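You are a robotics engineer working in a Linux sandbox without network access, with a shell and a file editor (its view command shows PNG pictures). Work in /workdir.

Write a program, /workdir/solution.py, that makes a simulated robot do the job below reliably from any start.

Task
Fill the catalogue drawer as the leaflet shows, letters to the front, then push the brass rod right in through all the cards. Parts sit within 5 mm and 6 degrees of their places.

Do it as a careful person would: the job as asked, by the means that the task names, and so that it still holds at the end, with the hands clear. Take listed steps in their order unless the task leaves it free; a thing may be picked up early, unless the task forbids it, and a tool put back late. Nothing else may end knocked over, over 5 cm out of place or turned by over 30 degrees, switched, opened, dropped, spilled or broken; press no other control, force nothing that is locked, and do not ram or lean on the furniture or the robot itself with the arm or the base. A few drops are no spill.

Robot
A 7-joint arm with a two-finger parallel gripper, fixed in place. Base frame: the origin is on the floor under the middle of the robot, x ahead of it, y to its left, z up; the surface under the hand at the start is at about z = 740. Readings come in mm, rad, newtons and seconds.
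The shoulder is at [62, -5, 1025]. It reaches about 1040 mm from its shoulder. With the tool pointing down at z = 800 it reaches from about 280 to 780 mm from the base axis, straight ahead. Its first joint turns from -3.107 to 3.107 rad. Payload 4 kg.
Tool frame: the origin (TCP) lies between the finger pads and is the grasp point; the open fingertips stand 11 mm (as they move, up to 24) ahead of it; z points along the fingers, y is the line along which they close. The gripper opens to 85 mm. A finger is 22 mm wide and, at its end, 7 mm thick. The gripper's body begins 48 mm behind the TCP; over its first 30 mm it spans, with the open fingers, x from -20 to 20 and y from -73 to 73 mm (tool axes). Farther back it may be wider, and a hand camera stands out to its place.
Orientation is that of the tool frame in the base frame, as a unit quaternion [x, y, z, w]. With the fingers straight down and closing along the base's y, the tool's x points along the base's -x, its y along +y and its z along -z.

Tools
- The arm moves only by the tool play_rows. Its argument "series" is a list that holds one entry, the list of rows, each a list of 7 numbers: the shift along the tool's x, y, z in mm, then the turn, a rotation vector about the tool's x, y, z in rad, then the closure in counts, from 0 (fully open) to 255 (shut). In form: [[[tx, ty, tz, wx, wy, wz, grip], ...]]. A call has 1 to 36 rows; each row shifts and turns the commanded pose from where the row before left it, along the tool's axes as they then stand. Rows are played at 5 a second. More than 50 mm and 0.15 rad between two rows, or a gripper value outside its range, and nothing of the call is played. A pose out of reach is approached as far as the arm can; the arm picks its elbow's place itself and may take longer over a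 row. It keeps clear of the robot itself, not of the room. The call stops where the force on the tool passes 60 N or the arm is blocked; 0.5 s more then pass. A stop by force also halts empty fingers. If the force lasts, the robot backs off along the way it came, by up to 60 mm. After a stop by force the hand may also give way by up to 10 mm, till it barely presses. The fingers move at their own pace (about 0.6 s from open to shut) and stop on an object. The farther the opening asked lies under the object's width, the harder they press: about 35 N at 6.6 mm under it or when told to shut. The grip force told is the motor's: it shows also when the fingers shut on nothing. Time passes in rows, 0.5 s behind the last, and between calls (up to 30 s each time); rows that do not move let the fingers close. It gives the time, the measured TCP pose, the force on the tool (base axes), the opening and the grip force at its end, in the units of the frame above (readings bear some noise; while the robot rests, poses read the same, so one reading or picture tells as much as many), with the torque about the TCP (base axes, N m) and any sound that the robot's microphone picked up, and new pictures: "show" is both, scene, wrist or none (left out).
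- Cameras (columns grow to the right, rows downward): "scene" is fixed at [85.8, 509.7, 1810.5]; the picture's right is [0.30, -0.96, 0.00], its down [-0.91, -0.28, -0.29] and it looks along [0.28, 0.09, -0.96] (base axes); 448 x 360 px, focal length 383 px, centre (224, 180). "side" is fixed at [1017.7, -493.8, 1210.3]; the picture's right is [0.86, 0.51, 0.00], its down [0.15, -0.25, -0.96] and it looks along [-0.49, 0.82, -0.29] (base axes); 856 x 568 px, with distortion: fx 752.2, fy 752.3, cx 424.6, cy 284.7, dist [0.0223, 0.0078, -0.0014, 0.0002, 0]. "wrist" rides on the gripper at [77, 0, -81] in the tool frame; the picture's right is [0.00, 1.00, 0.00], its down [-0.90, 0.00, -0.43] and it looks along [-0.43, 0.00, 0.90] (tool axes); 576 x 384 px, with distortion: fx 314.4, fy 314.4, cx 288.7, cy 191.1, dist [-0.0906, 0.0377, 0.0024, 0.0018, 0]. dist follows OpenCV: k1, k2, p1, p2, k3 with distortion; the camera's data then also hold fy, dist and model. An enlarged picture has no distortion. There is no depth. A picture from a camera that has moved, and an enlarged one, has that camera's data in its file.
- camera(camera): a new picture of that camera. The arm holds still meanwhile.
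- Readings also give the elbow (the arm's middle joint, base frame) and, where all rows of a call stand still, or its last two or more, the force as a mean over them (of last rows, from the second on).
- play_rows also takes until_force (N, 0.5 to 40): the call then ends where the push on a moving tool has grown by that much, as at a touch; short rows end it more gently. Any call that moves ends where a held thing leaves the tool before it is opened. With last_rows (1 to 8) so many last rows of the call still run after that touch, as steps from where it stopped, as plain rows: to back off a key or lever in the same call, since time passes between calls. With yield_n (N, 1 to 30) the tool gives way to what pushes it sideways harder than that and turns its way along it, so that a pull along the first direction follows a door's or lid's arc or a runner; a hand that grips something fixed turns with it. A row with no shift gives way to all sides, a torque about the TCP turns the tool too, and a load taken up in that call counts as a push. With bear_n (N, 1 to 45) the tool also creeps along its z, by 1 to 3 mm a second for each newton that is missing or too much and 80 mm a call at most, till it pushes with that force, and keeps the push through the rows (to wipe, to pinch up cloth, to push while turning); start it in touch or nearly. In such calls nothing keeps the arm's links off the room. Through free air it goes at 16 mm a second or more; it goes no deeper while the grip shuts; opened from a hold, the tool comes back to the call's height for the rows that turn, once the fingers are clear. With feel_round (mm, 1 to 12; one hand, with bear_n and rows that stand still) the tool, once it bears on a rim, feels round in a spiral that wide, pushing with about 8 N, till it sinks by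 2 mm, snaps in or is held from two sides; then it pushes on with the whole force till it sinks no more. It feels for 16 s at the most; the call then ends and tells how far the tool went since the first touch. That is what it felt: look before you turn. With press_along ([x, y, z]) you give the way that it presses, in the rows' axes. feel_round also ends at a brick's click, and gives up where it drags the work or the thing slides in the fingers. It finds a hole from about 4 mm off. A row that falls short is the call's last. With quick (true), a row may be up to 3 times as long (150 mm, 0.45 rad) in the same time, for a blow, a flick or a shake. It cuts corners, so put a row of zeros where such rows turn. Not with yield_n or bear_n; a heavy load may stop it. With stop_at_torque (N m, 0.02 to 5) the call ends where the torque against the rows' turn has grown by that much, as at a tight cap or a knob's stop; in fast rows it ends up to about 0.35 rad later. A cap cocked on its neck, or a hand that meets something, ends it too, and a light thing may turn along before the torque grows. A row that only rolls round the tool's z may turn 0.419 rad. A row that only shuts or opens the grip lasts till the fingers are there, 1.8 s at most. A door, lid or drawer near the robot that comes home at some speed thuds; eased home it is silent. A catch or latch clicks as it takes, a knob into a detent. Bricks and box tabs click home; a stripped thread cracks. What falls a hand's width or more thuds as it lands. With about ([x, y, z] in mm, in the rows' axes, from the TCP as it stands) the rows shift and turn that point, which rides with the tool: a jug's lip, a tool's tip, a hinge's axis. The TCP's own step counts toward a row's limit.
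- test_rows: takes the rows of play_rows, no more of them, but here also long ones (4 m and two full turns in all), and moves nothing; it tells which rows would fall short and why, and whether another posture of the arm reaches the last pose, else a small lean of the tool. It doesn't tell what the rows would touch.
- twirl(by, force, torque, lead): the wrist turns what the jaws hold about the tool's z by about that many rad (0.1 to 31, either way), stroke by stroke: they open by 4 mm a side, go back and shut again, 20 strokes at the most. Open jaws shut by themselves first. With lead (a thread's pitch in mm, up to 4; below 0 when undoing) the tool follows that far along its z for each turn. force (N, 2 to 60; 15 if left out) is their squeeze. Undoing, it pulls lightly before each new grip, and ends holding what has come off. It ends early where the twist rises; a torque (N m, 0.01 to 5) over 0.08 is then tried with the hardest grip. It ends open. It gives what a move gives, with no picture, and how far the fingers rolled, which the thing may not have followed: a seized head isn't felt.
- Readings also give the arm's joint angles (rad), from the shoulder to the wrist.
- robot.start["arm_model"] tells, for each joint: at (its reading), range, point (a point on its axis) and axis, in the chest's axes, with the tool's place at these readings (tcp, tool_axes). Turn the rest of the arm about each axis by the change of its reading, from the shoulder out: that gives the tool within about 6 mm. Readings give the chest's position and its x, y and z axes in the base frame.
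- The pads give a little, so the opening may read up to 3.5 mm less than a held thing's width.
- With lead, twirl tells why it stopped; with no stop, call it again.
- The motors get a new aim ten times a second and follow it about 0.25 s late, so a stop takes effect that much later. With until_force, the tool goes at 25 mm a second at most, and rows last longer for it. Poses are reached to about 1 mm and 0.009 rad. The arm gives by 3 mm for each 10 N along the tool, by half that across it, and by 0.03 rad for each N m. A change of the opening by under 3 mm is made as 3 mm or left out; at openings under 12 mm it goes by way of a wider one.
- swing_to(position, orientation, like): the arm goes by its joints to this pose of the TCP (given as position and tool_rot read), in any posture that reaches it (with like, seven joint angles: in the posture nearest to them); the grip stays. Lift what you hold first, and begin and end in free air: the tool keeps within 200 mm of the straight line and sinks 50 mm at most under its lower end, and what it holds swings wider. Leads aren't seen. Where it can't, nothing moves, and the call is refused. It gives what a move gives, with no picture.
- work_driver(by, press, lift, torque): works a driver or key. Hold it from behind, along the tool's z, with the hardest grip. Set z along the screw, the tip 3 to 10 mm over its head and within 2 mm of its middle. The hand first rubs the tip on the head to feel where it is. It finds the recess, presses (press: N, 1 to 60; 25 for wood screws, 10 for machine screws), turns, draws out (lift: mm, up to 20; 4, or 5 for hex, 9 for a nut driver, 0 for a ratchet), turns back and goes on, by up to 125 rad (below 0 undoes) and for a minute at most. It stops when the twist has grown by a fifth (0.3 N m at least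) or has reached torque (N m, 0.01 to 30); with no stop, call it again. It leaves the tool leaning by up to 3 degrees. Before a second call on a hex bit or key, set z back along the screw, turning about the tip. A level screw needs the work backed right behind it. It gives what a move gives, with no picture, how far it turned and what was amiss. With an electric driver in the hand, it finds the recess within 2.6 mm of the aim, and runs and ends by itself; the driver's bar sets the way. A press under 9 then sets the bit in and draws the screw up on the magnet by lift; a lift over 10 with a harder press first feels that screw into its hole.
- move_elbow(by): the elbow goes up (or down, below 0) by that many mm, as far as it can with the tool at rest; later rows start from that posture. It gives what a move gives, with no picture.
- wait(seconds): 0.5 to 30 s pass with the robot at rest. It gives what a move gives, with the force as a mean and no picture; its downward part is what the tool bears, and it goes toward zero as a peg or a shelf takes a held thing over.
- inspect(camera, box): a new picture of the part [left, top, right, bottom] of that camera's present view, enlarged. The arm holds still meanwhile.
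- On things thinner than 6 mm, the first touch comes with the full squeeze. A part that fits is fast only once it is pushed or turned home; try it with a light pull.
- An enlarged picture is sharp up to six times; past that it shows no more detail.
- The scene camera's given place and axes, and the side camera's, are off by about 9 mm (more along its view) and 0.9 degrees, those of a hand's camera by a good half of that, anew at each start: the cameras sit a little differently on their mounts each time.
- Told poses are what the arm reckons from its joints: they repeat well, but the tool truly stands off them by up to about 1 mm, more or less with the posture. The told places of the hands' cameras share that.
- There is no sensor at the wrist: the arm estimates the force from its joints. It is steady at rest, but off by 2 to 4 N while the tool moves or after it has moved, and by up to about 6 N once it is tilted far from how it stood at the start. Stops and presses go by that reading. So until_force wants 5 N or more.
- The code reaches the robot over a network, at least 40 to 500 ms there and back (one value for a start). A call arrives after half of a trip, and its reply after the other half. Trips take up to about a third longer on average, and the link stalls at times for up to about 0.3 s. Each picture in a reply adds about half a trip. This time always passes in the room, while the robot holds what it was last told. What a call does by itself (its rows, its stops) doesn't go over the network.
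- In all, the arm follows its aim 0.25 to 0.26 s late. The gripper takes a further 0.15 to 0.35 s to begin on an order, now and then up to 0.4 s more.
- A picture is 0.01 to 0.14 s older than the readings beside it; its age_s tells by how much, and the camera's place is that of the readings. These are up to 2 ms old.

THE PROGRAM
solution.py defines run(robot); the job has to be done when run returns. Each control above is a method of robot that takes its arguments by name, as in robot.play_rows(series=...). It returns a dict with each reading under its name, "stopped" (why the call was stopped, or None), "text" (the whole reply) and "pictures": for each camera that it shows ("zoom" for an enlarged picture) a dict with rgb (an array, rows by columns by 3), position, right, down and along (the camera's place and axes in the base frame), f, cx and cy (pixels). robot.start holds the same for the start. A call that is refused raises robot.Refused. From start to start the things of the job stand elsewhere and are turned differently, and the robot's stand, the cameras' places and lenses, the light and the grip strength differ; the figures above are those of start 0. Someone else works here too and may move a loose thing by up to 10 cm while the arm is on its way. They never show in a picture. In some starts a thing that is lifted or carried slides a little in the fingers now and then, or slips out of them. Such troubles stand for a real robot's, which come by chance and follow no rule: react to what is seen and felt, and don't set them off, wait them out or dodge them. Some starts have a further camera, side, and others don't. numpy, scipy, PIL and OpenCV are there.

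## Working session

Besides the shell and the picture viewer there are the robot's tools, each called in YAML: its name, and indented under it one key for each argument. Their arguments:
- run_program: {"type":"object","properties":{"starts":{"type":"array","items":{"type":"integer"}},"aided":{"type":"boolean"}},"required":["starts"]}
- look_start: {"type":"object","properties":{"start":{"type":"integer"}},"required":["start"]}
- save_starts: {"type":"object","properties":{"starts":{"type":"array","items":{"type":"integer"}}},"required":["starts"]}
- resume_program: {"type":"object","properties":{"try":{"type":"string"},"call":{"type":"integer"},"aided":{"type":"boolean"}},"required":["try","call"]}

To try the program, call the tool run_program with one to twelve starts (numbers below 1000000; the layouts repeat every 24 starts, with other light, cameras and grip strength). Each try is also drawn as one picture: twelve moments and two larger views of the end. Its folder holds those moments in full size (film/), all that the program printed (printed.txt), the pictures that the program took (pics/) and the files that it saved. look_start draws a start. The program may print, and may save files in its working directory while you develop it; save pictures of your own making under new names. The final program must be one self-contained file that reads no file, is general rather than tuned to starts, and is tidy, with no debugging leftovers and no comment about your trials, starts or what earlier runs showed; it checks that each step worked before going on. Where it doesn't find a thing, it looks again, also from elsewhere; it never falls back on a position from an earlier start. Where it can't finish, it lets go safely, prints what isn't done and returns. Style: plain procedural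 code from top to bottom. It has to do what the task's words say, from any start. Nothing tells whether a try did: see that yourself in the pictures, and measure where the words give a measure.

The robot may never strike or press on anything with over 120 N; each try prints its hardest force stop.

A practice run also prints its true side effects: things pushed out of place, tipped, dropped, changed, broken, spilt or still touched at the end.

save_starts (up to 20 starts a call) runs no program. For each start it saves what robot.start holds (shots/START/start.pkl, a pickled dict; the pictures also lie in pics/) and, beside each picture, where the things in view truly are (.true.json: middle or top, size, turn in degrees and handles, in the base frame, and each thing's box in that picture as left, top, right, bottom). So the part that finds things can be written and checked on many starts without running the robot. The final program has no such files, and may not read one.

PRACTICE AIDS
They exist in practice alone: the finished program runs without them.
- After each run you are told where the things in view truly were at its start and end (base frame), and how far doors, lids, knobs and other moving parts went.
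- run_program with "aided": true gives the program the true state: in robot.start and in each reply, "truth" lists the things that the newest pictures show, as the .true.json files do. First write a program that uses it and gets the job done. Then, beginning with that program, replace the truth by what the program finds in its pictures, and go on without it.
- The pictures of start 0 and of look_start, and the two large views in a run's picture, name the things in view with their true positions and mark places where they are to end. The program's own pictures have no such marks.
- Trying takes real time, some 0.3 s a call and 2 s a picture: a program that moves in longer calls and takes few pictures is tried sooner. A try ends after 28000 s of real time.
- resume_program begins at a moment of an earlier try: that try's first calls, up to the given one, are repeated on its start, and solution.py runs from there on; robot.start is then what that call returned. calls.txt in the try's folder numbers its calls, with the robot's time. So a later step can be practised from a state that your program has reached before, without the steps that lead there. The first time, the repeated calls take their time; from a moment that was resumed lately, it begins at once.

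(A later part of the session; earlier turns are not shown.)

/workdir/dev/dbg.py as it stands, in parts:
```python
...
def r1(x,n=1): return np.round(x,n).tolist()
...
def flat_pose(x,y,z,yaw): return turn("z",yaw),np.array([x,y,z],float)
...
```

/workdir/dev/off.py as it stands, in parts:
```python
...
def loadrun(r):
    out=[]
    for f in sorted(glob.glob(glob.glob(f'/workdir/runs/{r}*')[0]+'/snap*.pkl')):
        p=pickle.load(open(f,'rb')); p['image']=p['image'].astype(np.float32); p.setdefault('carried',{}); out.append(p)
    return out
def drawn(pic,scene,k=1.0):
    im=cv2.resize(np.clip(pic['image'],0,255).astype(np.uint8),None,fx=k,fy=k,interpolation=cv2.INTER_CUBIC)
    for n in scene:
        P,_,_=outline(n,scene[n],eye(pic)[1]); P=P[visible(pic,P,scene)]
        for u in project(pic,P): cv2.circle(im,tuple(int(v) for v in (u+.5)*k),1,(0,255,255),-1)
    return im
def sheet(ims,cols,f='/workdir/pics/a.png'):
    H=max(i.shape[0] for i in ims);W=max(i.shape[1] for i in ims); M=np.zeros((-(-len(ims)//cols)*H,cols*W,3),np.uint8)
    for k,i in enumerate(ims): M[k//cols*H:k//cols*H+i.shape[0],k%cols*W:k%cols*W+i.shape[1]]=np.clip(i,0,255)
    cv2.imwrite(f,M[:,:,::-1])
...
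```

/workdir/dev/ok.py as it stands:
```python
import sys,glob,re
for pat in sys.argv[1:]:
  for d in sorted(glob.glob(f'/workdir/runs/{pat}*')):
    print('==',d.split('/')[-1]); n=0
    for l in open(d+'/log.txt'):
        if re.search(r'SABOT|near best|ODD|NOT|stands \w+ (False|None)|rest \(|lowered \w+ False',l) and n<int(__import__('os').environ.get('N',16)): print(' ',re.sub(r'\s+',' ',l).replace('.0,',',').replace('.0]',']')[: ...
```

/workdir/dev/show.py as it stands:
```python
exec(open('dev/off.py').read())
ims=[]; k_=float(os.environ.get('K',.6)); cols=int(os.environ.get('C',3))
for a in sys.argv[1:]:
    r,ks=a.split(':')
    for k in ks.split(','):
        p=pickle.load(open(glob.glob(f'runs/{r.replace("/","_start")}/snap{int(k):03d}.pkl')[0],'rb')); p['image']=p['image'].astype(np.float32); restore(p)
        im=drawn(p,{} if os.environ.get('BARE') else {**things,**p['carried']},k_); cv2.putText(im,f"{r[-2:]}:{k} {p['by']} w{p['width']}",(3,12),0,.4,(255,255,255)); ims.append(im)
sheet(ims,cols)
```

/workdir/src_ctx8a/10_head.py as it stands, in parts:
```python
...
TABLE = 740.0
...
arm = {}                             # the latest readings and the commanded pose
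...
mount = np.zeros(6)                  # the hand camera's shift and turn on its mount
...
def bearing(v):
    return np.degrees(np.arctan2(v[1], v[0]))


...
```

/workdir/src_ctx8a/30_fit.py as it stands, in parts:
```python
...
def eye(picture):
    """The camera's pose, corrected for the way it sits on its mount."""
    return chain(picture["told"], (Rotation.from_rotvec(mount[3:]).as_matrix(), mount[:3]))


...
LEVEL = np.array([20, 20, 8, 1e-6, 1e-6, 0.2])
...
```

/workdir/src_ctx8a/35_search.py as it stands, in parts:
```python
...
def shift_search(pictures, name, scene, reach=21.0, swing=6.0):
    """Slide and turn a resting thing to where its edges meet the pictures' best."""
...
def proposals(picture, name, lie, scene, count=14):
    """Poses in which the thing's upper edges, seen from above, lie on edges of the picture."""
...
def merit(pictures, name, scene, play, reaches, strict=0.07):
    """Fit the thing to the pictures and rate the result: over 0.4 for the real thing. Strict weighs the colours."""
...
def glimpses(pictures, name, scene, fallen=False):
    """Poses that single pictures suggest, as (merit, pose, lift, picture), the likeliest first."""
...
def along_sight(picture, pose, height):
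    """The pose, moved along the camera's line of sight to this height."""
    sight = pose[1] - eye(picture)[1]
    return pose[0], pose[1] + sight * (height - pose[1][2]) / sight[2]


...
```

View /workdir/runs/036_start94/film.png

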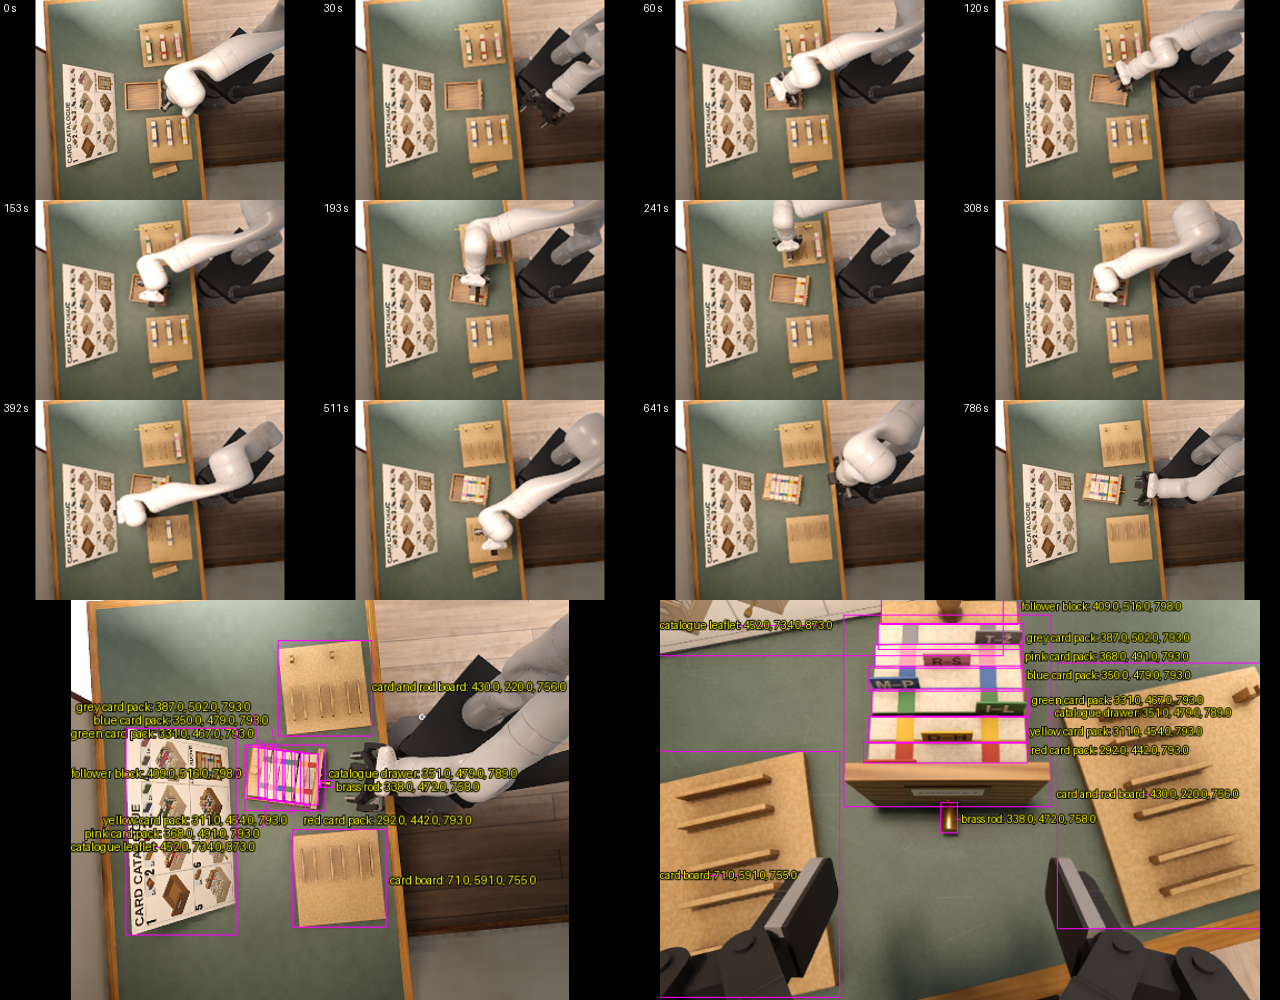

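run_program:
  starts: [106,107,108,109,110,111,112,113,114,115,116,117]

```text
start 106: the program ran to its end; ended at 696 s after 331 calls; force stops 0; side effects: none; picture: runs/037_start106/film.png
truly, at the start (base frame, mm): catalogue drawer middle [715.0, 103.0, 789.0], turned -95.0 degrees; red card pack middle [552.0, -84.0, 797.0], turned -87.0 degrees; yellow card pack middle [479.0, 327.0, 797.0], turned -86.0 degrees; green card pack middle [627.0, -81.0, 797.0], turned -87.0 degrees; blue card pack middle [629.0, 338.0, 797.0], turned -86.0 degrees; pink card pack middle [478.0, -88.0, 797.0], turned -87.0 degrees; grey card pack middle [554.0, 333.0, 797.0], turned -86.0 degrees; follower block middle [486.0, 487.0, 802.0], turned 131.0 degrees; brass rod middle [599.0, -208.0, 768.0], turned -87.0 degrees; card and rod board middle [554.0, -124.0, 756.0], turned -87.0 degrees
truly, at the end (base frame, mm): catalogue drawer middle [725.0, 120.0, 789.0], turned -93.0 degrees; red card pack middle [655.0, 124.0, 793.0], turned -93.0 degrees; yellow card pack middle [677.0, 123.0, 793.0], turned -93.0 degrees; green card pack middle [700.0, 122.0, 793.0], turned -93.0 degrees; blue card pack middle [722.0, 121.0, 793.0], turned -93.0 degrees; pink card pack middle [744.0, 119.0, 793.0], turned -93.0 degrees; grey card pack middle [766.0, 117.0, 793.0], turned -93.0 degrees; follower block middle [793.0, 117.0, 798.0], turned 87.0 degrees; brass rod middle [710.0, 122.0, 758.0], turned -93.0 degrees; card board middle [551.0, 373.0, 755.0], turned -86.0 degrees; card and rod board middle [554.0, -124.0, 756.0], turned -87.0 degrees; catalogue leaflet middle [964.0, 51.0, 873.0], turned -88.0 degrees
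The drawer is filled and the rod is home.

start 107: the program ran to its end; ended at 61 s after 29 calls; force stops 0; side effects: none; picture: runs/037_start107/film.png
truly, at the start (base frame, mm): catalogue drawer middle [486.0, 577.0, 789.0], turned -49.0 degrees; red card pack middle [523.0, 325.0, 797.0], turned -36.0 degrees; yellow card pack middle [176.0, 591.0, 797.0], turned -46.0 degrees; green card pack middle [567.0, 386.0, 797.0], turned -36.0 degrees; blue card pack middle [284.0, 696.0, 797.0], turned -46.0 degrees; pink card pack middle [479.0, 264.0, 797.0], turned -36.0 degrees; grey card pack middle [230.0, 643.0, 797.0], turned -46.0 degrees; follower block middle [45.0, 791.0, 755.0], turned 26.0 degrees; brass rod middle [649.0, 284.0, 768.0], turned -36.0 degrees; card and rod board middle [556.0, 302.0, 756.0], turned -36.0 degrees
truly, at the end (base frame, mm): catalogue drawer middle [486.0, 577.0, 789.0], turned -49.0 degrees; red card pack middle [523.0, 325.0, 797.0], turned -36.0 degrees; yellow card pack middle [176.0, 591.0, 797.0], turned -46.0 degrees; green card pack middle [567.0, 386.0, 797.0], turned -36.0 degrees; blue card pack middle [284.0, 696.0, 797.0], turned -46.0 degrees; pink card pack middle [479.0, 264.0, 797.0], turned -36.0 degrees; grey card pack middle [230.0, 643.0, 797.0], turned -46.0 degrees; follower block middle [45.0, 791.0, 755.0], turned 26.0 degrees; brass rod middle [649.0, 284.0, 768.0], turned -36.0 degrees; catalogue leaflet middle [684.0, 689.0, 873.0], turned -46.0 degrees; card and rod board middle [556.0, 302.0, 756.0], turned -36.0 degrees; card board middle [202.0, 672.0, 755.0], turned -46.0 degrees
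Stopped: the views of the drawer do not agree. Not in place: red, yellow, green, blue, pink, grey, follower, rod

start 108: the program ran to its end; ended at 748 s after 336 calls; force stops 0; side effects: none; picture: runs/037_start108/film.png
truly, at the start (base frame, mm): catalogue drawer middle [390.0, 487.0, 789.0], turned 166.0 degrees; red card pack middle [515.0, 296.0, 797.0], turned -38.0 degrees; yellow card pack middle [152.0, 545.0, 797.0], turned -45.0 degrees; green card pack middle [561.0, 355.0, 797.0], turned -38.0 degrees; blue card pack middle [258.0, 651.0, 797.0], turned -45.0 degrees; pink card pack middle [468.0, 237.0, 797.0], turned -38.0 degrees; grey card pack middle [205.0, 598.0, 797.0], turned -45.0 degrees; follower block middle [96.0, 714.0, 802.0], turned 30.0 degrees; brass rod middle [638.0, 250.0, 768.0], turned -38.0 degrees; card and rod board middle [546.0, 271.0, 756.0], turned -38.0 degrees
truly, at the end (base frame, mm): catalogue drawer middle [432.0, 514.0, 789.0], turned -50.0 degrees; red card pack middle [379.0, 469.0, 793.0], turned -50.0 degrees; yellow card pack middle [395.0, 484.0, 793.0], turned -50.0 degrees; green card pack middle [413.0, 498.0, 793.0], turned -50.0 degrees; blue card pack middle [430.0, 513.0, 793.0], turned -50.0 degrees; pink card pack middle [446.0, 527.0, 793.0], turned -50.0 degrees; grey card pack middle [463.0, 541.0, 793.0], turned -50.0 degrees; follower block middle [484.0, 557.0, 798.0], turned -50.0 degrees; brass rod middle [421.0, 504.0, 758.0], turned -50.0 degrees; card board middle [177.0, 627.0, 755.0], turned -45.0 degrees; card and rod board middle [546.0, 271.0, 756.0], turned -38.0 degrees; catalogue leaflet middle [594.0, 708.0, 873.0], turned -33.0 degrees
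The drawer is filled and the rod is home.

start 109: the program ran to its end; ended at 995 s after 408 calls; force stops 0; side effects: none; picture: runs/037_start109/film.png
truly, at the start (base frame, mm): catalogue drawer middle [447.0, 532.0, 789.0], turned -51.0 degrees; red card pack middle [495.0, 310.0, 797.0], turned -46.0 degrees; yellow card pack middle [124.0, 538.0, 797.0], turned -47.0 degrees; green card pack middle [548.0, 363.0, 797.0], turned -46.0 degrees; blue card pack middle [234.0, 641.0, 797.0], turned -47.0 degrees; pink card pack middle [441.0, 258.0, 797.0], turned -46.0 degrees; grey card pack middle [179.0, 590.0, 797.0], turned -47.0 degrees; follower block middle [124.0, 737.0, 802.0], turned -25.0 degrees; brass rod middle [611.0, 248.0, 768.0], turned -46.0 degrees; card board middle [152.0, 619.0, 755.0], turned -47.0 degrees
truly, at the end (base frame, mm): catalogue drawer middle [424.0, 533.0, 789.0], turned -48.0 degrees; red card pack middle [371.0, 488.0, 793.0], turned -48.0 degrees; yellow card pack middle [388.0, 501.0, 793.0], turned -48.0 degrees; green card pack middle [406.0, 517.0, 793.0], turned -48.0 degrees; blue card pack middle [422.0, 532.0, 793.0], turned -48.0 degrees; pink card pack middle [438.0, 547.0, 793.0], turned -48.0 degrees; grey card pack middle [456.0, 560.0, 793.0], turned -48.0 degrees; follower block middle [474.0, 579.0, 798.0], turned -48.0 degrees; brass rod middle [412.0, 524.0, 758.0], turned -48.0 degrees; card board middle [152.0, 619.0, 755.0], turned -47.0 degrees; card and rod board middle [523.0, 282.0, 756.0], turned -46.0 degrees; catalogue leaflet middle [666.0, 645.0, 873.0], turned -41.0 degrees
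The drawer is filled and the rod is home.

start 110: the program ran to its end; ended at 725 s after 376 calls; force stops 0; side effects: none; picture: runs/037_start110/film.png
truly, at the start (base frame, mm): catalogue drawer middle [476.0, 511.0, 789.0], turned 116.0 degrees; red card pack middle [569.0, 291.0, 797.0], turned -43.0 degrees; yellow card pack middle [209.0, 557.0, 797.0], turned -52.0 degrees; green card pack middle [620.0, 346.0, 797.0], turned -43.0 degrees; blue card pack middle [328.0, 649.0, 797.0], turned -52.0 degrees; pink card pack middle [519.0, 236.0, 797.0], turned -43.0 degrees; grey card pack middle [269.0, 603.0, 797.0], turned -52.0 degrees; follower block middle [127.0, 793.0, 755.0], turned 23.0 degrees; brass rod middle [689.0, 235.0, 768.0], turned -43.0 degrees; card board middle [244.0, 635.0, 755.0], turned -52.0 degrees; card and rod board middle [599.0, 264.0, 756.0], turned -43.0 degrees
truly, at the end (base frame, mm): catalogue drawer middle [511.0, 514.0, 789.0], turned -54.0 degrees; red card pack middle [453.0, 474.0, 793.0], turned -54.0 degrees; yellow card pack middle [472.0, 487.0, 793.0], turned -54.0 degrees; green card pack middle [489.0, 500.0, 793.0], turned -54.0 degrees; blue card pack middle [508.0, 512.0, 793.0], turned -54.0 degrees; pink card pack middle [525.0, 525.0, 793.0], turned -54.0 degrees; grey card pack middle [543.0, 539.0, 793.0], turned -54.0 degrees; follower block middle [565.0, 553.0, 798.0], turned -54.0 degrees; brass rod middle [498.0, 506.0, 758.0], turned -54.0 degrees; card board middle [244.0, 635.0, 755.0], turned -52.0 degrees; card and rod board middle [599.0, 264.0, 756.0], turned -43.0 degrees; catalogue leaflet middle [720.0, 687.0, 873.0], turned -28.0 degrees
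The drawer is filled and the rod is home.

start 111: the program ran to its end; ended at 790 s after 369 calls; force stops 0; side effects: none; picture: runs/037_start111/film.png
truly, at the start (base frame, mm): catalogue drawer middle [341.0, 584.0, 789.0], turned -49.0 degrees; red card pack middle [396.0, 337.0, 797.0], turned -45.0 degrees; yellow card pack middle [27.0, 576.0, 797.0], turned -40.0 degrees; green card pack middle [449.0, 390.0, 797.0], turned -45.0 degrees; blue card pack middle [124.0, 691.0, 797.0], turned -40.0 degrees; pink card pack middle [343.0, 284.0, 797.0], turned -45.0 degrees; grey card pack middle [75.0, 634.0, 797.0], turned -40.0 degrees; follower block middle [-22.0, 749.0, 802.0], turned -77.0 degrees; brass rod middle [513.0, 276.0, 768.0], turned -45.0 degrees
truly, at the end (base frame, mm): catalogue drawer middle [316.0, 578.0, 789.0], turned -39.0 degrees; red card pack middle [272.0, 524.0, 793.0], turned -39.0 degrees; yellow card pack middle [286.0, 541.0, 793.0], turned -39.0 degrees; green card pack middle [300.0, 560.0, 793.0], turned -39.0 degrees; blue card pack middle [314.0, 577.0, 793.0], turned -39.0 degrees; pink card pack middle [328.0, 594.0, 793.0], turned -39.0 degrees; grey card pack middle [342.0, 611.0, 793.0], turned -39.0 degrees; follower block middle [358.0, 632.0, 798.0], turned 141.0 degrees; brass rod middle [306.0, 568.0, 758.0], turned -38.0 degrees; card and rod board middle [424.0, 308.0, 756.0], turned -45.0 degrees; card board middle [45.0, 659.0, 755.0], turned -40.0 degrees; catalogue leaflet middle [586.0, 648.0, 873.0], turned -46.0 degrees
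The drawer is filled and the rod is home.

start 112: the program ran to its end; ended at 687 s after 369 calls; force stops 0; side effects: none; picture: runs/037_start112/film.png
truly, at the start (base frame, mm): catalogue drawer middle [379.0, 581.0, 789.0], turned -43.0 degrees; red card pack middle [469.0, 336.0, 797.0], turned -46.0 degrees; yellow card pack middle [99.0, 599.0, 797.0], turned -47.0 degrees; green card pack middle [523.0, 388.0, 797.0], turned -46.0 degrees; blue card pack middle [210.0, 701.0, 797.0], turned -47.0 degrees; pink card pack middle [414.0, 284.0, 797.0], turned -46.0 degrees; grey card pack middle [154.0, 650.0, 797.0], turned -47.0 degrees; follower block middle [123.0, 813.0, 802.0], turned -108.0 degrees; brass rod middle [585.0, 273.0, 768.0], turned -46.0 degrees; card board middle [127.0, 680.0, 755.0], turned -47.0 degrees
truly, at the end (base frame, mm): catalogue drawer middle [417.0, 593.0, 789.0], turned -45.0 degrees; red card pack middle [367.0, 544.0, 793.0], turned -45.0 degrees; yellow card pack middle [383.0, 559.0, 793.0], turned -45.0 degrees; green card pack middle [398.0, 575.0, 793.0], turned -45.0 degrees; blue card pack middle [414.0, 591.0, 793.0], turned -45.0 degrees; pink card pack middle [429.0, 606.0, 793.0], turned -45.0 degrees; grey card pack middle [445.0, 622.0, 793.0], turned -45.0 degrees; follower block middle [464.0, 640.0, 798.0], turned -45.0 degrees; brass rod middle [406.0, 583.0, 758.0], turned -45.0 degrees; card and rod board middle [496.0, 307.0, 756.0], turned -46.0 degrees; card board middle [127.0, 680.0, 755.0], turned -47.0 degrees; catalogue leaflet middle [609.0, 758.0, 873.0], turned -61.0 degrees
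The drawer is filled and the rod is home.

start 113: the program ran to its end; ended at 737 s after 370 calls; force stops 0; side effects: none; picture: runs/037_start113/film.png
truly, at the start (base frame, mm): catalogue drawer middle [483.0, 568.0, 789.0], turned -52.0 degrees; red card pack middle [537.0, 342.0, 797.0], turned -38.0 degrees; yellow card pack middle [188.0, 568.0, 797.0], turned -41.0 degrees; green card pack middle [584.0, 400.0, 797.0], turned -38.0 degrees; blue card pack middle [285.0, 682.0, 797.0], turned -41.0 degrees; pink card pack middle [491.0, 283.0, 797.0], turned -38.0 degrees; grey card pack middle [236.0, 625.0, 797.0], turned -41.0 degrees; follower block middle [83.0, 803.0, 755.0], turned -109.0 degrees; brass rod middle [661.0, 295.0, 768.0], turned -38.0 degrees
truly, at the end (base frame, mm): catalogue drawer middle [472.0, 570.0, 789.0], turned -45.0 degrees; red card pack middle [421.0, 521.0, 793.0], turned -45.0 degrees; yellow card pack middle [438.0, 536.0, 793.0], turned -45.0 degrees; green card pack middle [455.0, 553.0, 793.0], turned -45.0 degrees; blue card pack middle [470.0, 569.0, 793.0], turned -45.0 degrees; pink card pack middle [485.0, 584.0, 793.0], turned -45.0 degrees; grey card pack middle [501.0, 600.0, 793.0], turned -45.0 degrees; follower block middle [519.0, 618.0, 798.0], turned 135.0 degrees; brass rod middle [461.0, 560.0, 758.0], turned -45.0 degrees; card board middle [206.0, 651.0, 755.0], turned -41.0 degrees; card and rod board middle [568.0, 317.0, 756.0], turned -38.0 degrees
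The drawer is filled and the rod is home.

start 114: the program ran to its end; ended at 652 s after 333 calls; force stops 0; side effects: none; picture: runs/037_start114/film.png
truly, at the start (base frame, mm): catalogue drawer middle [479.0, 578.0, 789.0], turned -39.0 degrees; red card pack middle [543.0, 316.0, 797.0], turned -23.0 degrees; yellow card pack middle [187.0, 581.0, 797.0], turned -45.0 degrees; green card pack middle [572.0, 385.0, 797.0], turned -23.0 degrees; blue card pack middle [293.0, 687.0, 797.0], turned -45.0 degrees; pink card pack middle [514.0, 247.0, 797.0], turned -23.0 degrees; grey card pack middle [240.0, 634.0, 797.0], turned -45.0 degrees; follower block middle [130.0, 734.0, 802.0], turned 33.0 degrees; brass rod middle [674.0, 305.0, 768.0], turned -23.0 degrees; card and rod board middle [580.0, 301.0, 756.0], turned -23.0 degrees
truly, at the end (base frame, mm): catalogue drawer middle [476.0, 565.0, 789.0], turned -49.0 degrees; red card pack middle [423.0, 519.0, 793.0], turned -49.0 degrees; yellow card pack middle [439.0, 534.0, 793.0], turned -49.0 degrees; green card pack middle [457.0, 548.0, 793.0], turned -49.0 degrees; blue card pack middle [473.0, 564.0, 793.0], turned -49.0 degrees; pink card pack middle [489.0, 578.0, 793.0], turned -49.0 degrees; grey card pack middle [507.0, 592.0, 793.0], turned -49.0 degrees; follower block middle [527.0, 609.0, 798.0], turned -49.0 degrees; brass rod middle [465.0, 555.0, 758.0], turned -50.0 degrees; card board middle [212.0, 662.0, 755.0], turned -45.0 degrees; card and rod board middle [580.0, 301.0, 756.0], turned -23.0 degrees; catalogue leaflet middle [669.0, 712.0, 873.0], turned -43.0 degrees
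The drawer is filled and the rod is home.

start 115: the program ran to its end; ended at 708 s after 366 calls; force stops 0; side effects: none; picture: runs/037_start115/film.png
truly, at the start (base frame, mm): catalogue drawer middle [459.0, 590.0, 789.0], turned -36.0 degrees; red card pack middle [518.0, 361.0, 797.0], turned -40.0 degrees; yellow card pack middle [136.0, 612.0, 797.0], turned -47.0 degrees; green card pack middle [566.0, 419.0, 797.0], turned -40.0 degrees; blue card pack middle [246.0, 714.0, 797.0], turned -47.0 degrees; pink card pack middle [470.0, 303.0, 797.0], turned -40.0 degrees; grey card pack middle [191.0, 663.0, 797.0], turned -47.0 degrees; follower block middle [46.0, 699.0, 802.0], turned 15.0 degrees; brass rod middle [641.0, 312.0, 768.0], turned -40.0 degrees; card and rod board middle [549.0, 335.0, 756.0], turned -40.0 degrees
truly, at the end (base frame, mm): catalogue drawer middle [447.0, 594.0, 789.0], turned -46.0 degrees; red card pack middle [396.0, 546.0, 793.0], turned -46.0 degrees; yellow card pack middle [412.0, 562.0, 793.0], turned -46.0 degrees; green card pack middle [428.0, 577.0, 793.0], turned -46.0 degrees; blue card pack middle [444.0, 592.0, 793.0], turned -46.0 degrees; pink card pack middle [460.0, 607.0, 793.0], turned -46.0 degrees; grey card pack middle [476.0, 622.0, 793.0], turned -46.0 degrees; follower block middle [495.0, 640.0, 798.0], turned -46.0 degrees; brass rod middle [436.0, 584.0, 758.0], turned -46.0 degrees; card and rod board middle [549.0, 335.0, 756.0], turned -40.0 degrees; card board middle [164.0, 692.0, 755.0], turned -47.0 degrees; catalogue leaflet middle [532.0, 864.0, 873.0], turned -50.0 degrees
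The drawer is filled and the rod is home.

start 116: the program ran to its end; ended at 648 s after 332 calls; force stops 0; side effects: none; picture: runs/037_start116/film.png
truly, at the start (base frame, mm): catalogue drawer middle [568.0, 508.0, 789.0], turned -38.0 degrees; red card pack middle [608.0, 266.0, 797.0], turned -45.0 degrees; yellow card pack middle [250.0, 516.0, 797.0], turned -41.0 degrees; green card pack middle [661.0, 319.0, 797.0], turned -45.0 degrees; blue card pack middle [349.0, 629.0, 797.0], turned -41.0 degrees; pink card pack middle [555.0, 213.0, 797.0], turned -45.0 degrees; grey card pack middle [299.0, 573.0, 797.0], turned -41.0 degrees; follower block middle [124.0, 611.0, 802.0], turned -154.0 degrees; brass rod middle [725.0, 206.0, 768.0], turned -45.0 degrees; card and rod board middle [636.0, 238.0, 756.0], turned -45.0 degrees
truly, at the end (base frame, mm): catalogue drawer middle [527.0, 539.0, 789.0], turned -32.0 degrees; red card pack middle [489.0, 481.0, 793.0], turned -32.0 degrees; yellow card pack middle [501.0, 499.0, 793.0], turned -32.0 degrees; green card pack middle [513.0, 518.0, 793.0], turned -31.0 degrees; blue card pack middle [525.0, 537.0, 793.0], turned -31.0 degrees; pink card pack middle [536.0, 556.0, 793.0], turned -31.0 degrees; grey card pack middle [548.0, 574.0, 793.0], turned -31.0 degrees; follower block middle [562.0, 597.0, 798.0], turned 149.0 degrees; brass rod middle [520.0, 527.0, 758.0], turned -32.0 degrees; card and rod board middle [636.0, 238.0, 756.0], turned -45.0 degrees; card board middle [269.0, 599.0, 755.0], turned -41.0 degrees; catalogue leaflet middle [743.0, 676.0, 873.0], turned -43.0 degrees
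The drawer is filled and the rod is home.

start 117: the program ran to its end; ended at 1482 s after 556 calls; force stops 0; side effects: none; picture: runs/037_start117/film.png
truly, at the start (base frame, mm): catalogue drawer middle [336.0, 580.0, 789.0], turned -58.0 degrees; red card pack middle [395.0, 328.0, 797.0], turned -44.0 degrees; yellow card pack middle [33.0, 581.0, 797.0], turned -45.0 degrees; green card pack middle [447.0, 382.0, 797.0], turned -44.0 degrees; blue card pack middle [138.0, 688.0, 797.0], turned -45.0 degrees; pink card pack middle [342.0, 274.0, 797.0], turned -44.0 degrees; grey card pack middle [86.0, 634.0, 797.0], turned -45.0 degrees; follower block middle [-10.0, 734.0, 767.0], turned 45.0 degrees; brass rod middle [513.0, 269.0, 768.0], turned -44.0 degrees; card board middle [57.0, 662.0, 755.0], turned -45.0 degrees
truly, at the end (base frame, mm): catalogue drawer middle [351.0, 630.0, 789.0], turned -39.0 degrees; red card pack middle [307.0, 576.0, 793.0], turned -39.0 degrees; yellow card pack middle [321.0, 593.0, 793.0], turned -39.0 degrees; green card pack middle [335.0, 610.0, 793.0], turned -39.0 degrees; blue card pack middle [349.0, 627.0, 793.0], turned -39.0 degrees; pink card pack middle [362.0, 645.0, 793.0], turned -39.0 degrees; grey card pack middle [377.0, 662.0, 793.0], turned -39.0 degrees; follower block middle [394.0, 683.0, 798.0], turned -39.0 degrees; brass rod middle [343.0, 618.0, 758.0], turned -39.0 degrees; card board middle [57.0, 662.0, 755.0], turned -45.0 degrees; card and rod board middle [423.0, 300.0, 756.0], turned -44.0 degrees; catalogue leaflet middle [559.0, 741.0, 873.0], turned -53.0 degrees
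[74]   NOT taken follower 85.2
[79]   NOT taken follower 85.2
The drawer is filled and the rod is home.
```

```bash
cd /workdir; N=10 python dev/ok.py 037 | grep -v "near best rod 0.[5-9]\|near best drawer 0.[7-9]" | cut -c1-190
```

```text
== 037_start106
== 037_start107Traceback (most recent call last):
  File "/workdir/dev/ok.py", line 5, in <module>
    for l in open(d+'/log.txt'):
             ~~~~^^^^^^^^^^^^^^
FileNotFoundError: [Errno 2] No such file or directory: '/workdir/runs/037_start107/log.txt'
```

```bash
cd /workdir; ls runs/037_start107; cat dev/off.py | head -60; sed -i "s|for l in open(d+'/log.txt'):|for l in (open(d+'/log.txt') if __import__('os').path.exists(d+'/log.txt') else []):|" dev/ok.py; N=30 python dev/ok.py 037 | grep -v "near best rod 0.[5-9]\|near best drawer 0.[7-9]" | cut -c1-170; K=.55 C=4 BARE=1 python dev/show.py 037/107:1,2,3,4,5,6,7,8
```

```text
calls.txt
film
film.png
pics
printed.txt
snap001.pkl
snap002.pkl
snap003.pkl
snap004.pkl
snap005.pkl
snap006.pkl
snap007.pkl
snap008.pkl
solution.py
trace.txt
import glob,pickle,sys,os
import numpy as np
_src=''.join(open(f).read() for f in sorted(glob.glob('/workdir/src/*.py')))
exec(_src)
_d=open('/workdir/dev/dbg.py').read(); exec(_d[:_d.index('_LOG=[]')])
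def loadrun(r):
    out=[]
    for f in sorted(glob.glob(glob.glob(f'/workdir/runs/{r}*')[0]+'/snap*.pkl')):
        p=pickle.load(open(f,'rb')); p['image']=p['image'].astype(np.float32); p.setdefault('carried',{}); out.append(p)
    return out
def drawn(pic,scene,k=1.0):
    im=cv2.resize(np.clip(pic['image'],0,255).astype(np.uint8),None,fx=k,fy=k,interpolation=cv2.INTER_CUBIC)
    for n in scene:
        P,_,_=outline(n,scene[n],eye(pic)[1]); P=P[visible(pic,P,scene)]
        for u in project(pic,P): cv2.circle(im,tuple(int(v) for v in (u+.5)*k),1,(0,255,255),-1)
    return im
def sheet(ims,cols,f='/workdir/pics/a.png'):
    H=max(i.shape[0] for i in ims);W=max(i.shape[1] for i in ims); M=np.zeros((-(-len(ims)//cols)*H,cols*W,3),np.uint8)
    for k,i in enumerate(ims): M[k//cols*H:k//cols*H+i.shape[0],k%cols*W:k%cols*W+i.shape[1]]=np.clip(i,0,255)
    cv2.imwrite(f,M[:,:,::-1])
def rect(pic,pose,o,u,v,U,V,k=4,grid=10,gain=1):
    a,b=np.meshgrid(np.arange(U[0],U[1],1/k)+.5/k,np.arange(V[1],V[0],-1/k)-.5/k)
    P=at(pose,np.array(o)+a[...,None]*np.array(u)+b[...,None]*np.array(v))
    im=np.clip(colours_at(pic,project(pic,P))*gain,0,255).astype(np.uint8).copy()
    for x in range(int(np.ceil(U[0]/grid))*grid,int(U[1]),grid):
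        for y in range(int(np.ceil(V[0]/grid))*grid,int(V[1]),grid):
            cv2.circle(im,(int((x-U[0])*k),int((V[1]-y)*k)),1 if x and y else 2,(0,255,255),-1)
    return im
def loadstart(s):
    r=f"{'013' if s<12 else '014'}_start{s}"; d=f'/workdir/runs/{r}'
    out=[]
    for f in sorted(glob.glob(d+'/snap*.pkl')):
        p=pickle.load(open(f,'rb')); p['image']=p['image'].astype(np.float32); p.setdefault('carried',{}); out.append(p)
    return out,pickle.load(open(d+'/truth.pkl','rb'))
def true_scene(T,s=None):
    out=truth_of({'truth':T.values()}); r=T['brass rod']; out['rod']=flat_pose(*r['centre'],r['yaw'])
    f=T['follower block']
    if f['tilt']:
        R=turn('z',f['yaw'])@turn('x',90 if s in (17,21) else -90); out['follower']=(R,np.array(f['centre'])-50*R[:,2])
    return out
_LOG=[]
def plot(x,ys,lo,hi,W=520,H=300):
    im=np.full((H,W,3),255,np.uint8); X=lambda v:(np.array(v)-x[0])/(x[-1]-x[0])*(W-1); Y=lambda v:(hi-np.array(v))/(hi-lo)*(H-1)
    for g in range(int(np.ceil(x[0])),int(x[-1])+1): cv2.line(im,(int(X(g)),0),(int(X(g)),H),(220,220,220))
    for y,c in ys: cv2.polylines(im,[np.int32(np.c_[X(x),Y(y)])],False,c)
    cv2.putText(im,f'{lo}..{hi}',(3,12),0,.4,(0,0,0)); return im
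_BOX0=list(SHAPES['drawer']['boxes']); _EDGE0=list(SHAPES['drawer']['edges'])
def restore(p):
    mount[:]=p['mount']; things.clear(); things.update(p['things']); stowed[:]=p['stowed']; held.clear()
    for n,q in p['carried'].items(): held[n]=chain(inverse(p['tool']),q)
    arm['pose']=arm['aim']=p['tool']; arm['width']=p['width']
    SHAPES['drawer']['boxes']=list(_BOX0); SHAPES['drawer']['edges']=list(_EDGE0); stowed.clear()
    for n in p['stowed']:
        if n!='rod': join_drawer(n,0.7)
== 037_start106
== 037_start107
== 037_start108
== 037_start109
  [43] ODD dropped grey [290.7, 549.8, 949.9] 487.5 
  [46] near best grey 0.69 ([249, 555, 772], [-0.34, -0.94, 0.05]) 
  [46] grip grey cost 1.3 18.6 inf open 85.0 lean 20.3 rest ([327, 691, 802], [0.7, -0.7, 0]) 
  [49] grip grey cost 2.3 7.2 inf open 50.0 lean 45.0 rest ([363, 676, 740], [0, 0, 1]) 
  [51] ODD dropped grey [360.2, 666, 855.9] 623.5 
  [54] near best grey 0.85 ([362, 676, 740], [0, 0, 1]) 
== 037_start110
  [47] grip follower cost 6.4 21.7 inf open 85.0 lean 35.0 rest ([412, 686, 802], [0.5, -0.9, 0]) 
  [50] grip follower cost 2.9 7.3 inf open 58.0 lean 50.0 rest ([497, 599, 740], [0, 0, 1]) 
== 037_start111
  [51] lowered follower False ([2.9, 66.6, 45.9], [0.2, 2.3, -0.3]) [-1.7, 1.7, 0.9] 
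  [53] lowered follower False ([0.6, 69.1, 44.5], [0.2, 3.1, -1.4]) [-1.4, 0.3, 0.8] 
  [55] lowered follower False ([-0.7, 67.6, 43.7], [0.2, 3.3, -0.5]) [-1.8, -0.6, 0.7] 
== 037_start112
  [51] lowered follower False ([-1.2, 67, 48], [0.1, 5.2, 0]) [-0.9, 0.9, -1.3] 
  [53] lowered follower False ([-0.8, 67.6, 48.7], [-0.1, 5.2, -0]) [0.5, 0.8, 0] 
  [55] lowered follower False ([-2.6, 67.2, 44.1], [0, 3.7, -0]) [1.6, 0.9, -1.6] 
== 037_start113
  [47] grip follower cost 5.4 22.4 inf open 85.0 lean 35.0 rest ([412, 686, 802], [0.5, -0.9, 0]) 
  [50] grip follower cost 2.3 7.5 inf open 58.0 lean 45.0 rest ([465, 621, 740], [0, 0, 1]) 
== 037_start114
== 037_start115
== 037_start116
== 037_start117
  [11] near best red 0.48 ([395, 327, 752], [-0, 0, 1]) 
  [14] near best yellow 0.48 ([33, 580, 752], [0, -0, 1]) 
  [17] near best green 0.62 ([447, 381, 752], [0, 0, 1]) 
  [20] near best pink 0.02 ([433, 370, 775], [0.02, -1, 0.03]) 
  [26] near best pink 0.34 ([343, 274, 752], [-0, 0.02, 1]) 
  [65] grip follower cost 6.6 23.6 inf open 85.0 lean 30.0 rest ([447, 667, 802], [-1, -0.3, 0]) 
  [68] grip follower cost 2.3 7.1 inf open 58.0 lean 45.0 rest ([402, 589, 740], [0, 0, 1]) 
  [72] near best follower 0.56 ([442, 631, 755], [0, -1, 0]) 
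  [72] grip follower cost 3.3 17.4 inf open 85.0 lean 40.0 rest ([479, 574, 802], [0.5, -0.9, 0]) 
  [74] NOT taken follower 85.2 
  [77] near best follower 0.53 ([442, 631, 755], [0, -1, 0]) 
  [77] grip follower cost 3.3 17.4 inf open 85.0 lean 40.0 rest ([479, 574, 802], [0.5, -0.9, 0]) 
  [79] NOT taken follower 85.2 
  [82] near best follower 0.6 ([442, 631, 755], [-0, 1, 0]) 
  [82] grip follower cost 3.0 18.6 inf open 85.0 lean 30.0 rest ([497, 599, 802], [-0, -1, 0]) 
  [85] grip follower cost 2.3 6.9 inf open 58.0 lean 45.0 rest ([462, 550, 740], [0, 0, 1]) 
```

View /workdir/pics/a.png

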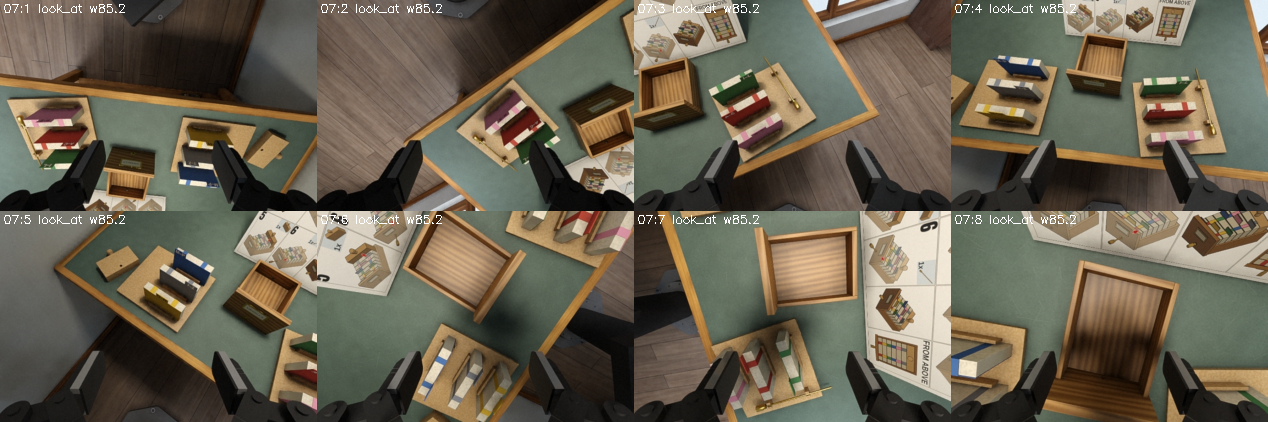

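```bash
cd /workdir; cat > dev/t32.py <<'E'
exec(open('dev/off.py').read())
P=loadrun(sys.argv[1])[:8]; mount[:]=0
found=glimpses(P[:5],'drawer',{})
for w,pose,l,p in found[:8]: print(r1(w,2),r1(along_sight(p,pose,TABLE)[1],0),r1(pose[1][2]),r1(bearing(pose[0][:,0]),0),[q is p for q in P].index(True))
drawer=along_sight(found[0][3],found[0][1],TABLE); ims=[]
for p in P:
    t={'drawer':drawer}; shift_search([p],'drawer',t,30); w=merit([p],'drawer',t,LEVEL,(6,4,3,2,1.5,1)); print(r1(w,2),arm['dbg'],r1(t['drawer'][1]),r1(bearing(t['drawer'][0][:,0])))
    ims.append(drawn(p,t,.55))
sheet(ims,4)
E
python dev/t32.py 037_start107
```

```text
0.66 [495.0, 600.0, 740.0] 741.5 -139.0 1
0.5 [498.0, 559.0, 740.0] 742.8 41.0 4
0.43 [483.0, 559.0, 740.0] 747.9 -49.0 1
0.38 [486.0, 554.0, 740.0] 742.8 -48.0 2
0.37 [475.0, 561.0, 740.0] 745.6 -49.0 3
0.35 [449.0, 551.0, 740.0] 734.9 -48.0 4
0.23 [489.0, 291.0, 740.0] 738.9 55.0 3
0.19 [464.0, 564.0, 740.0] 744.1 -47.0 4
-0.52 (0.42, 39, 12.0) [518.2, 587.3, 740.5] -137.7
0.68 (0.78, 159, 0.7) [495.6, 599.3, 740.0] -139.2
0.58 (0.65, 153, 0.3) [479.6, 596.4, 739.5] -139.2
0.11 (0.48, 181, 4.8) [479.7, 602.3, 731.0] -138.4
0.13 (0.47, 180, 4.5) [464.8, 595.5, 741.9] -139.0
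-0.09 (0.34, 130, 5.7) [473.8, 609.6, 744.0] -139.3
0.2 (0.42, 129, 2.7) [488.1, 596.1, 742.3] -139.0
-0.09 (0.39, 121, 6.4) [498.1, 581.1, 744.0] -139.1
```

View /workdir/pics/a.png

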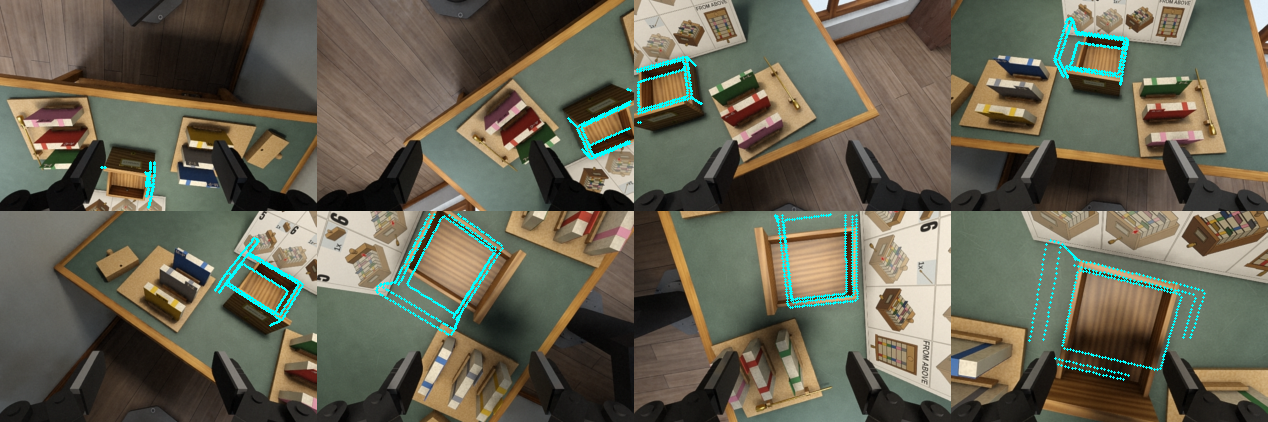

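```bash
cd /workdir; cat > dev/t33.py <<'E'
exec(open('dev/off.py').read())
P=loadrun('037_start107')[:8]; mount[:]=0
T=flat_pose(486,577,740,-49)
for p in P:
    t={'drawer':T}; w0=merit([p],'drawer',dict(t),LEVEL,(4,3,2,1.5,1)); shift_search([p],'drawer',t,30); w=merit([p],'drawer',t,LEVEL,(6,4,3,2,1.5,1)); print(r1(w0,2),r1(w,2),arm['dbg'],r1(t['drawer'][1]),r1(bearing(t['drawer'][0][:,0])))
for p in P[:5]:
    print([(r1(q[1][:2],0),r1(bearing(q[0][:,0]),0)) for q in proposals(p,'drawer',(np.eye(3),0.),{}) if np.linalg.norm(q[1][:2]-T[1][:2])<60])
E
python dev/t33.py
```

```text
-0.0 -0.0 (0.97, 77, 12.0) [495.8, 584.4, 732.4] -49.2
0.46 0.77 (0.84, 230, 0.5) [500.0, 575.7, 731.6] -49.1
0.58 0.88 (0.95, 305, 0.5) [482.7, 576.9, 728.0] -49.0
0.5 0.85 (0.96, 335, 1.1) [483.0, 576.3, 723.6] -48.9
0.18 0.89 (0.95, 321, 0.3) [484.1, 574.7, 721.7] -48.8
0.04 0.71 (0.89, 339, 2.1) [476.4, 581.0, 729.0] -49.0
-0.12 0.79 (0.98, 389, 2.3) [490.7, 567.5, 728.1] -49.1
0.53 -0.01 (0.46, 121, 6.2) [476.3, 574.2, 741.7] -49.2
[]
[([500.0, 550.0], -51.0), ([493.0, 590.0], -138.0), ([483.0, 555.0], -48.0)]
[([484.0, 547.0], -48.0), ([494.0, 532.0], -51.0), ([466.0, 550.0], -57.0), ([504.0, 547.0], 36.0)]
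[([473.0, 558.0], -48.0), ([455.0, 538.0], 132.0), ([463.0, 588.0], -138.0), ([500.0, 585.0], 132.0)]
[([458.0, 562.0], -48.0), ([491.0, 557.0], 39.0), ([461.0, 597.0], -138.0), ([493.0, 594.0], 132.0), ([446.0, 549.0], -48.0)]
```

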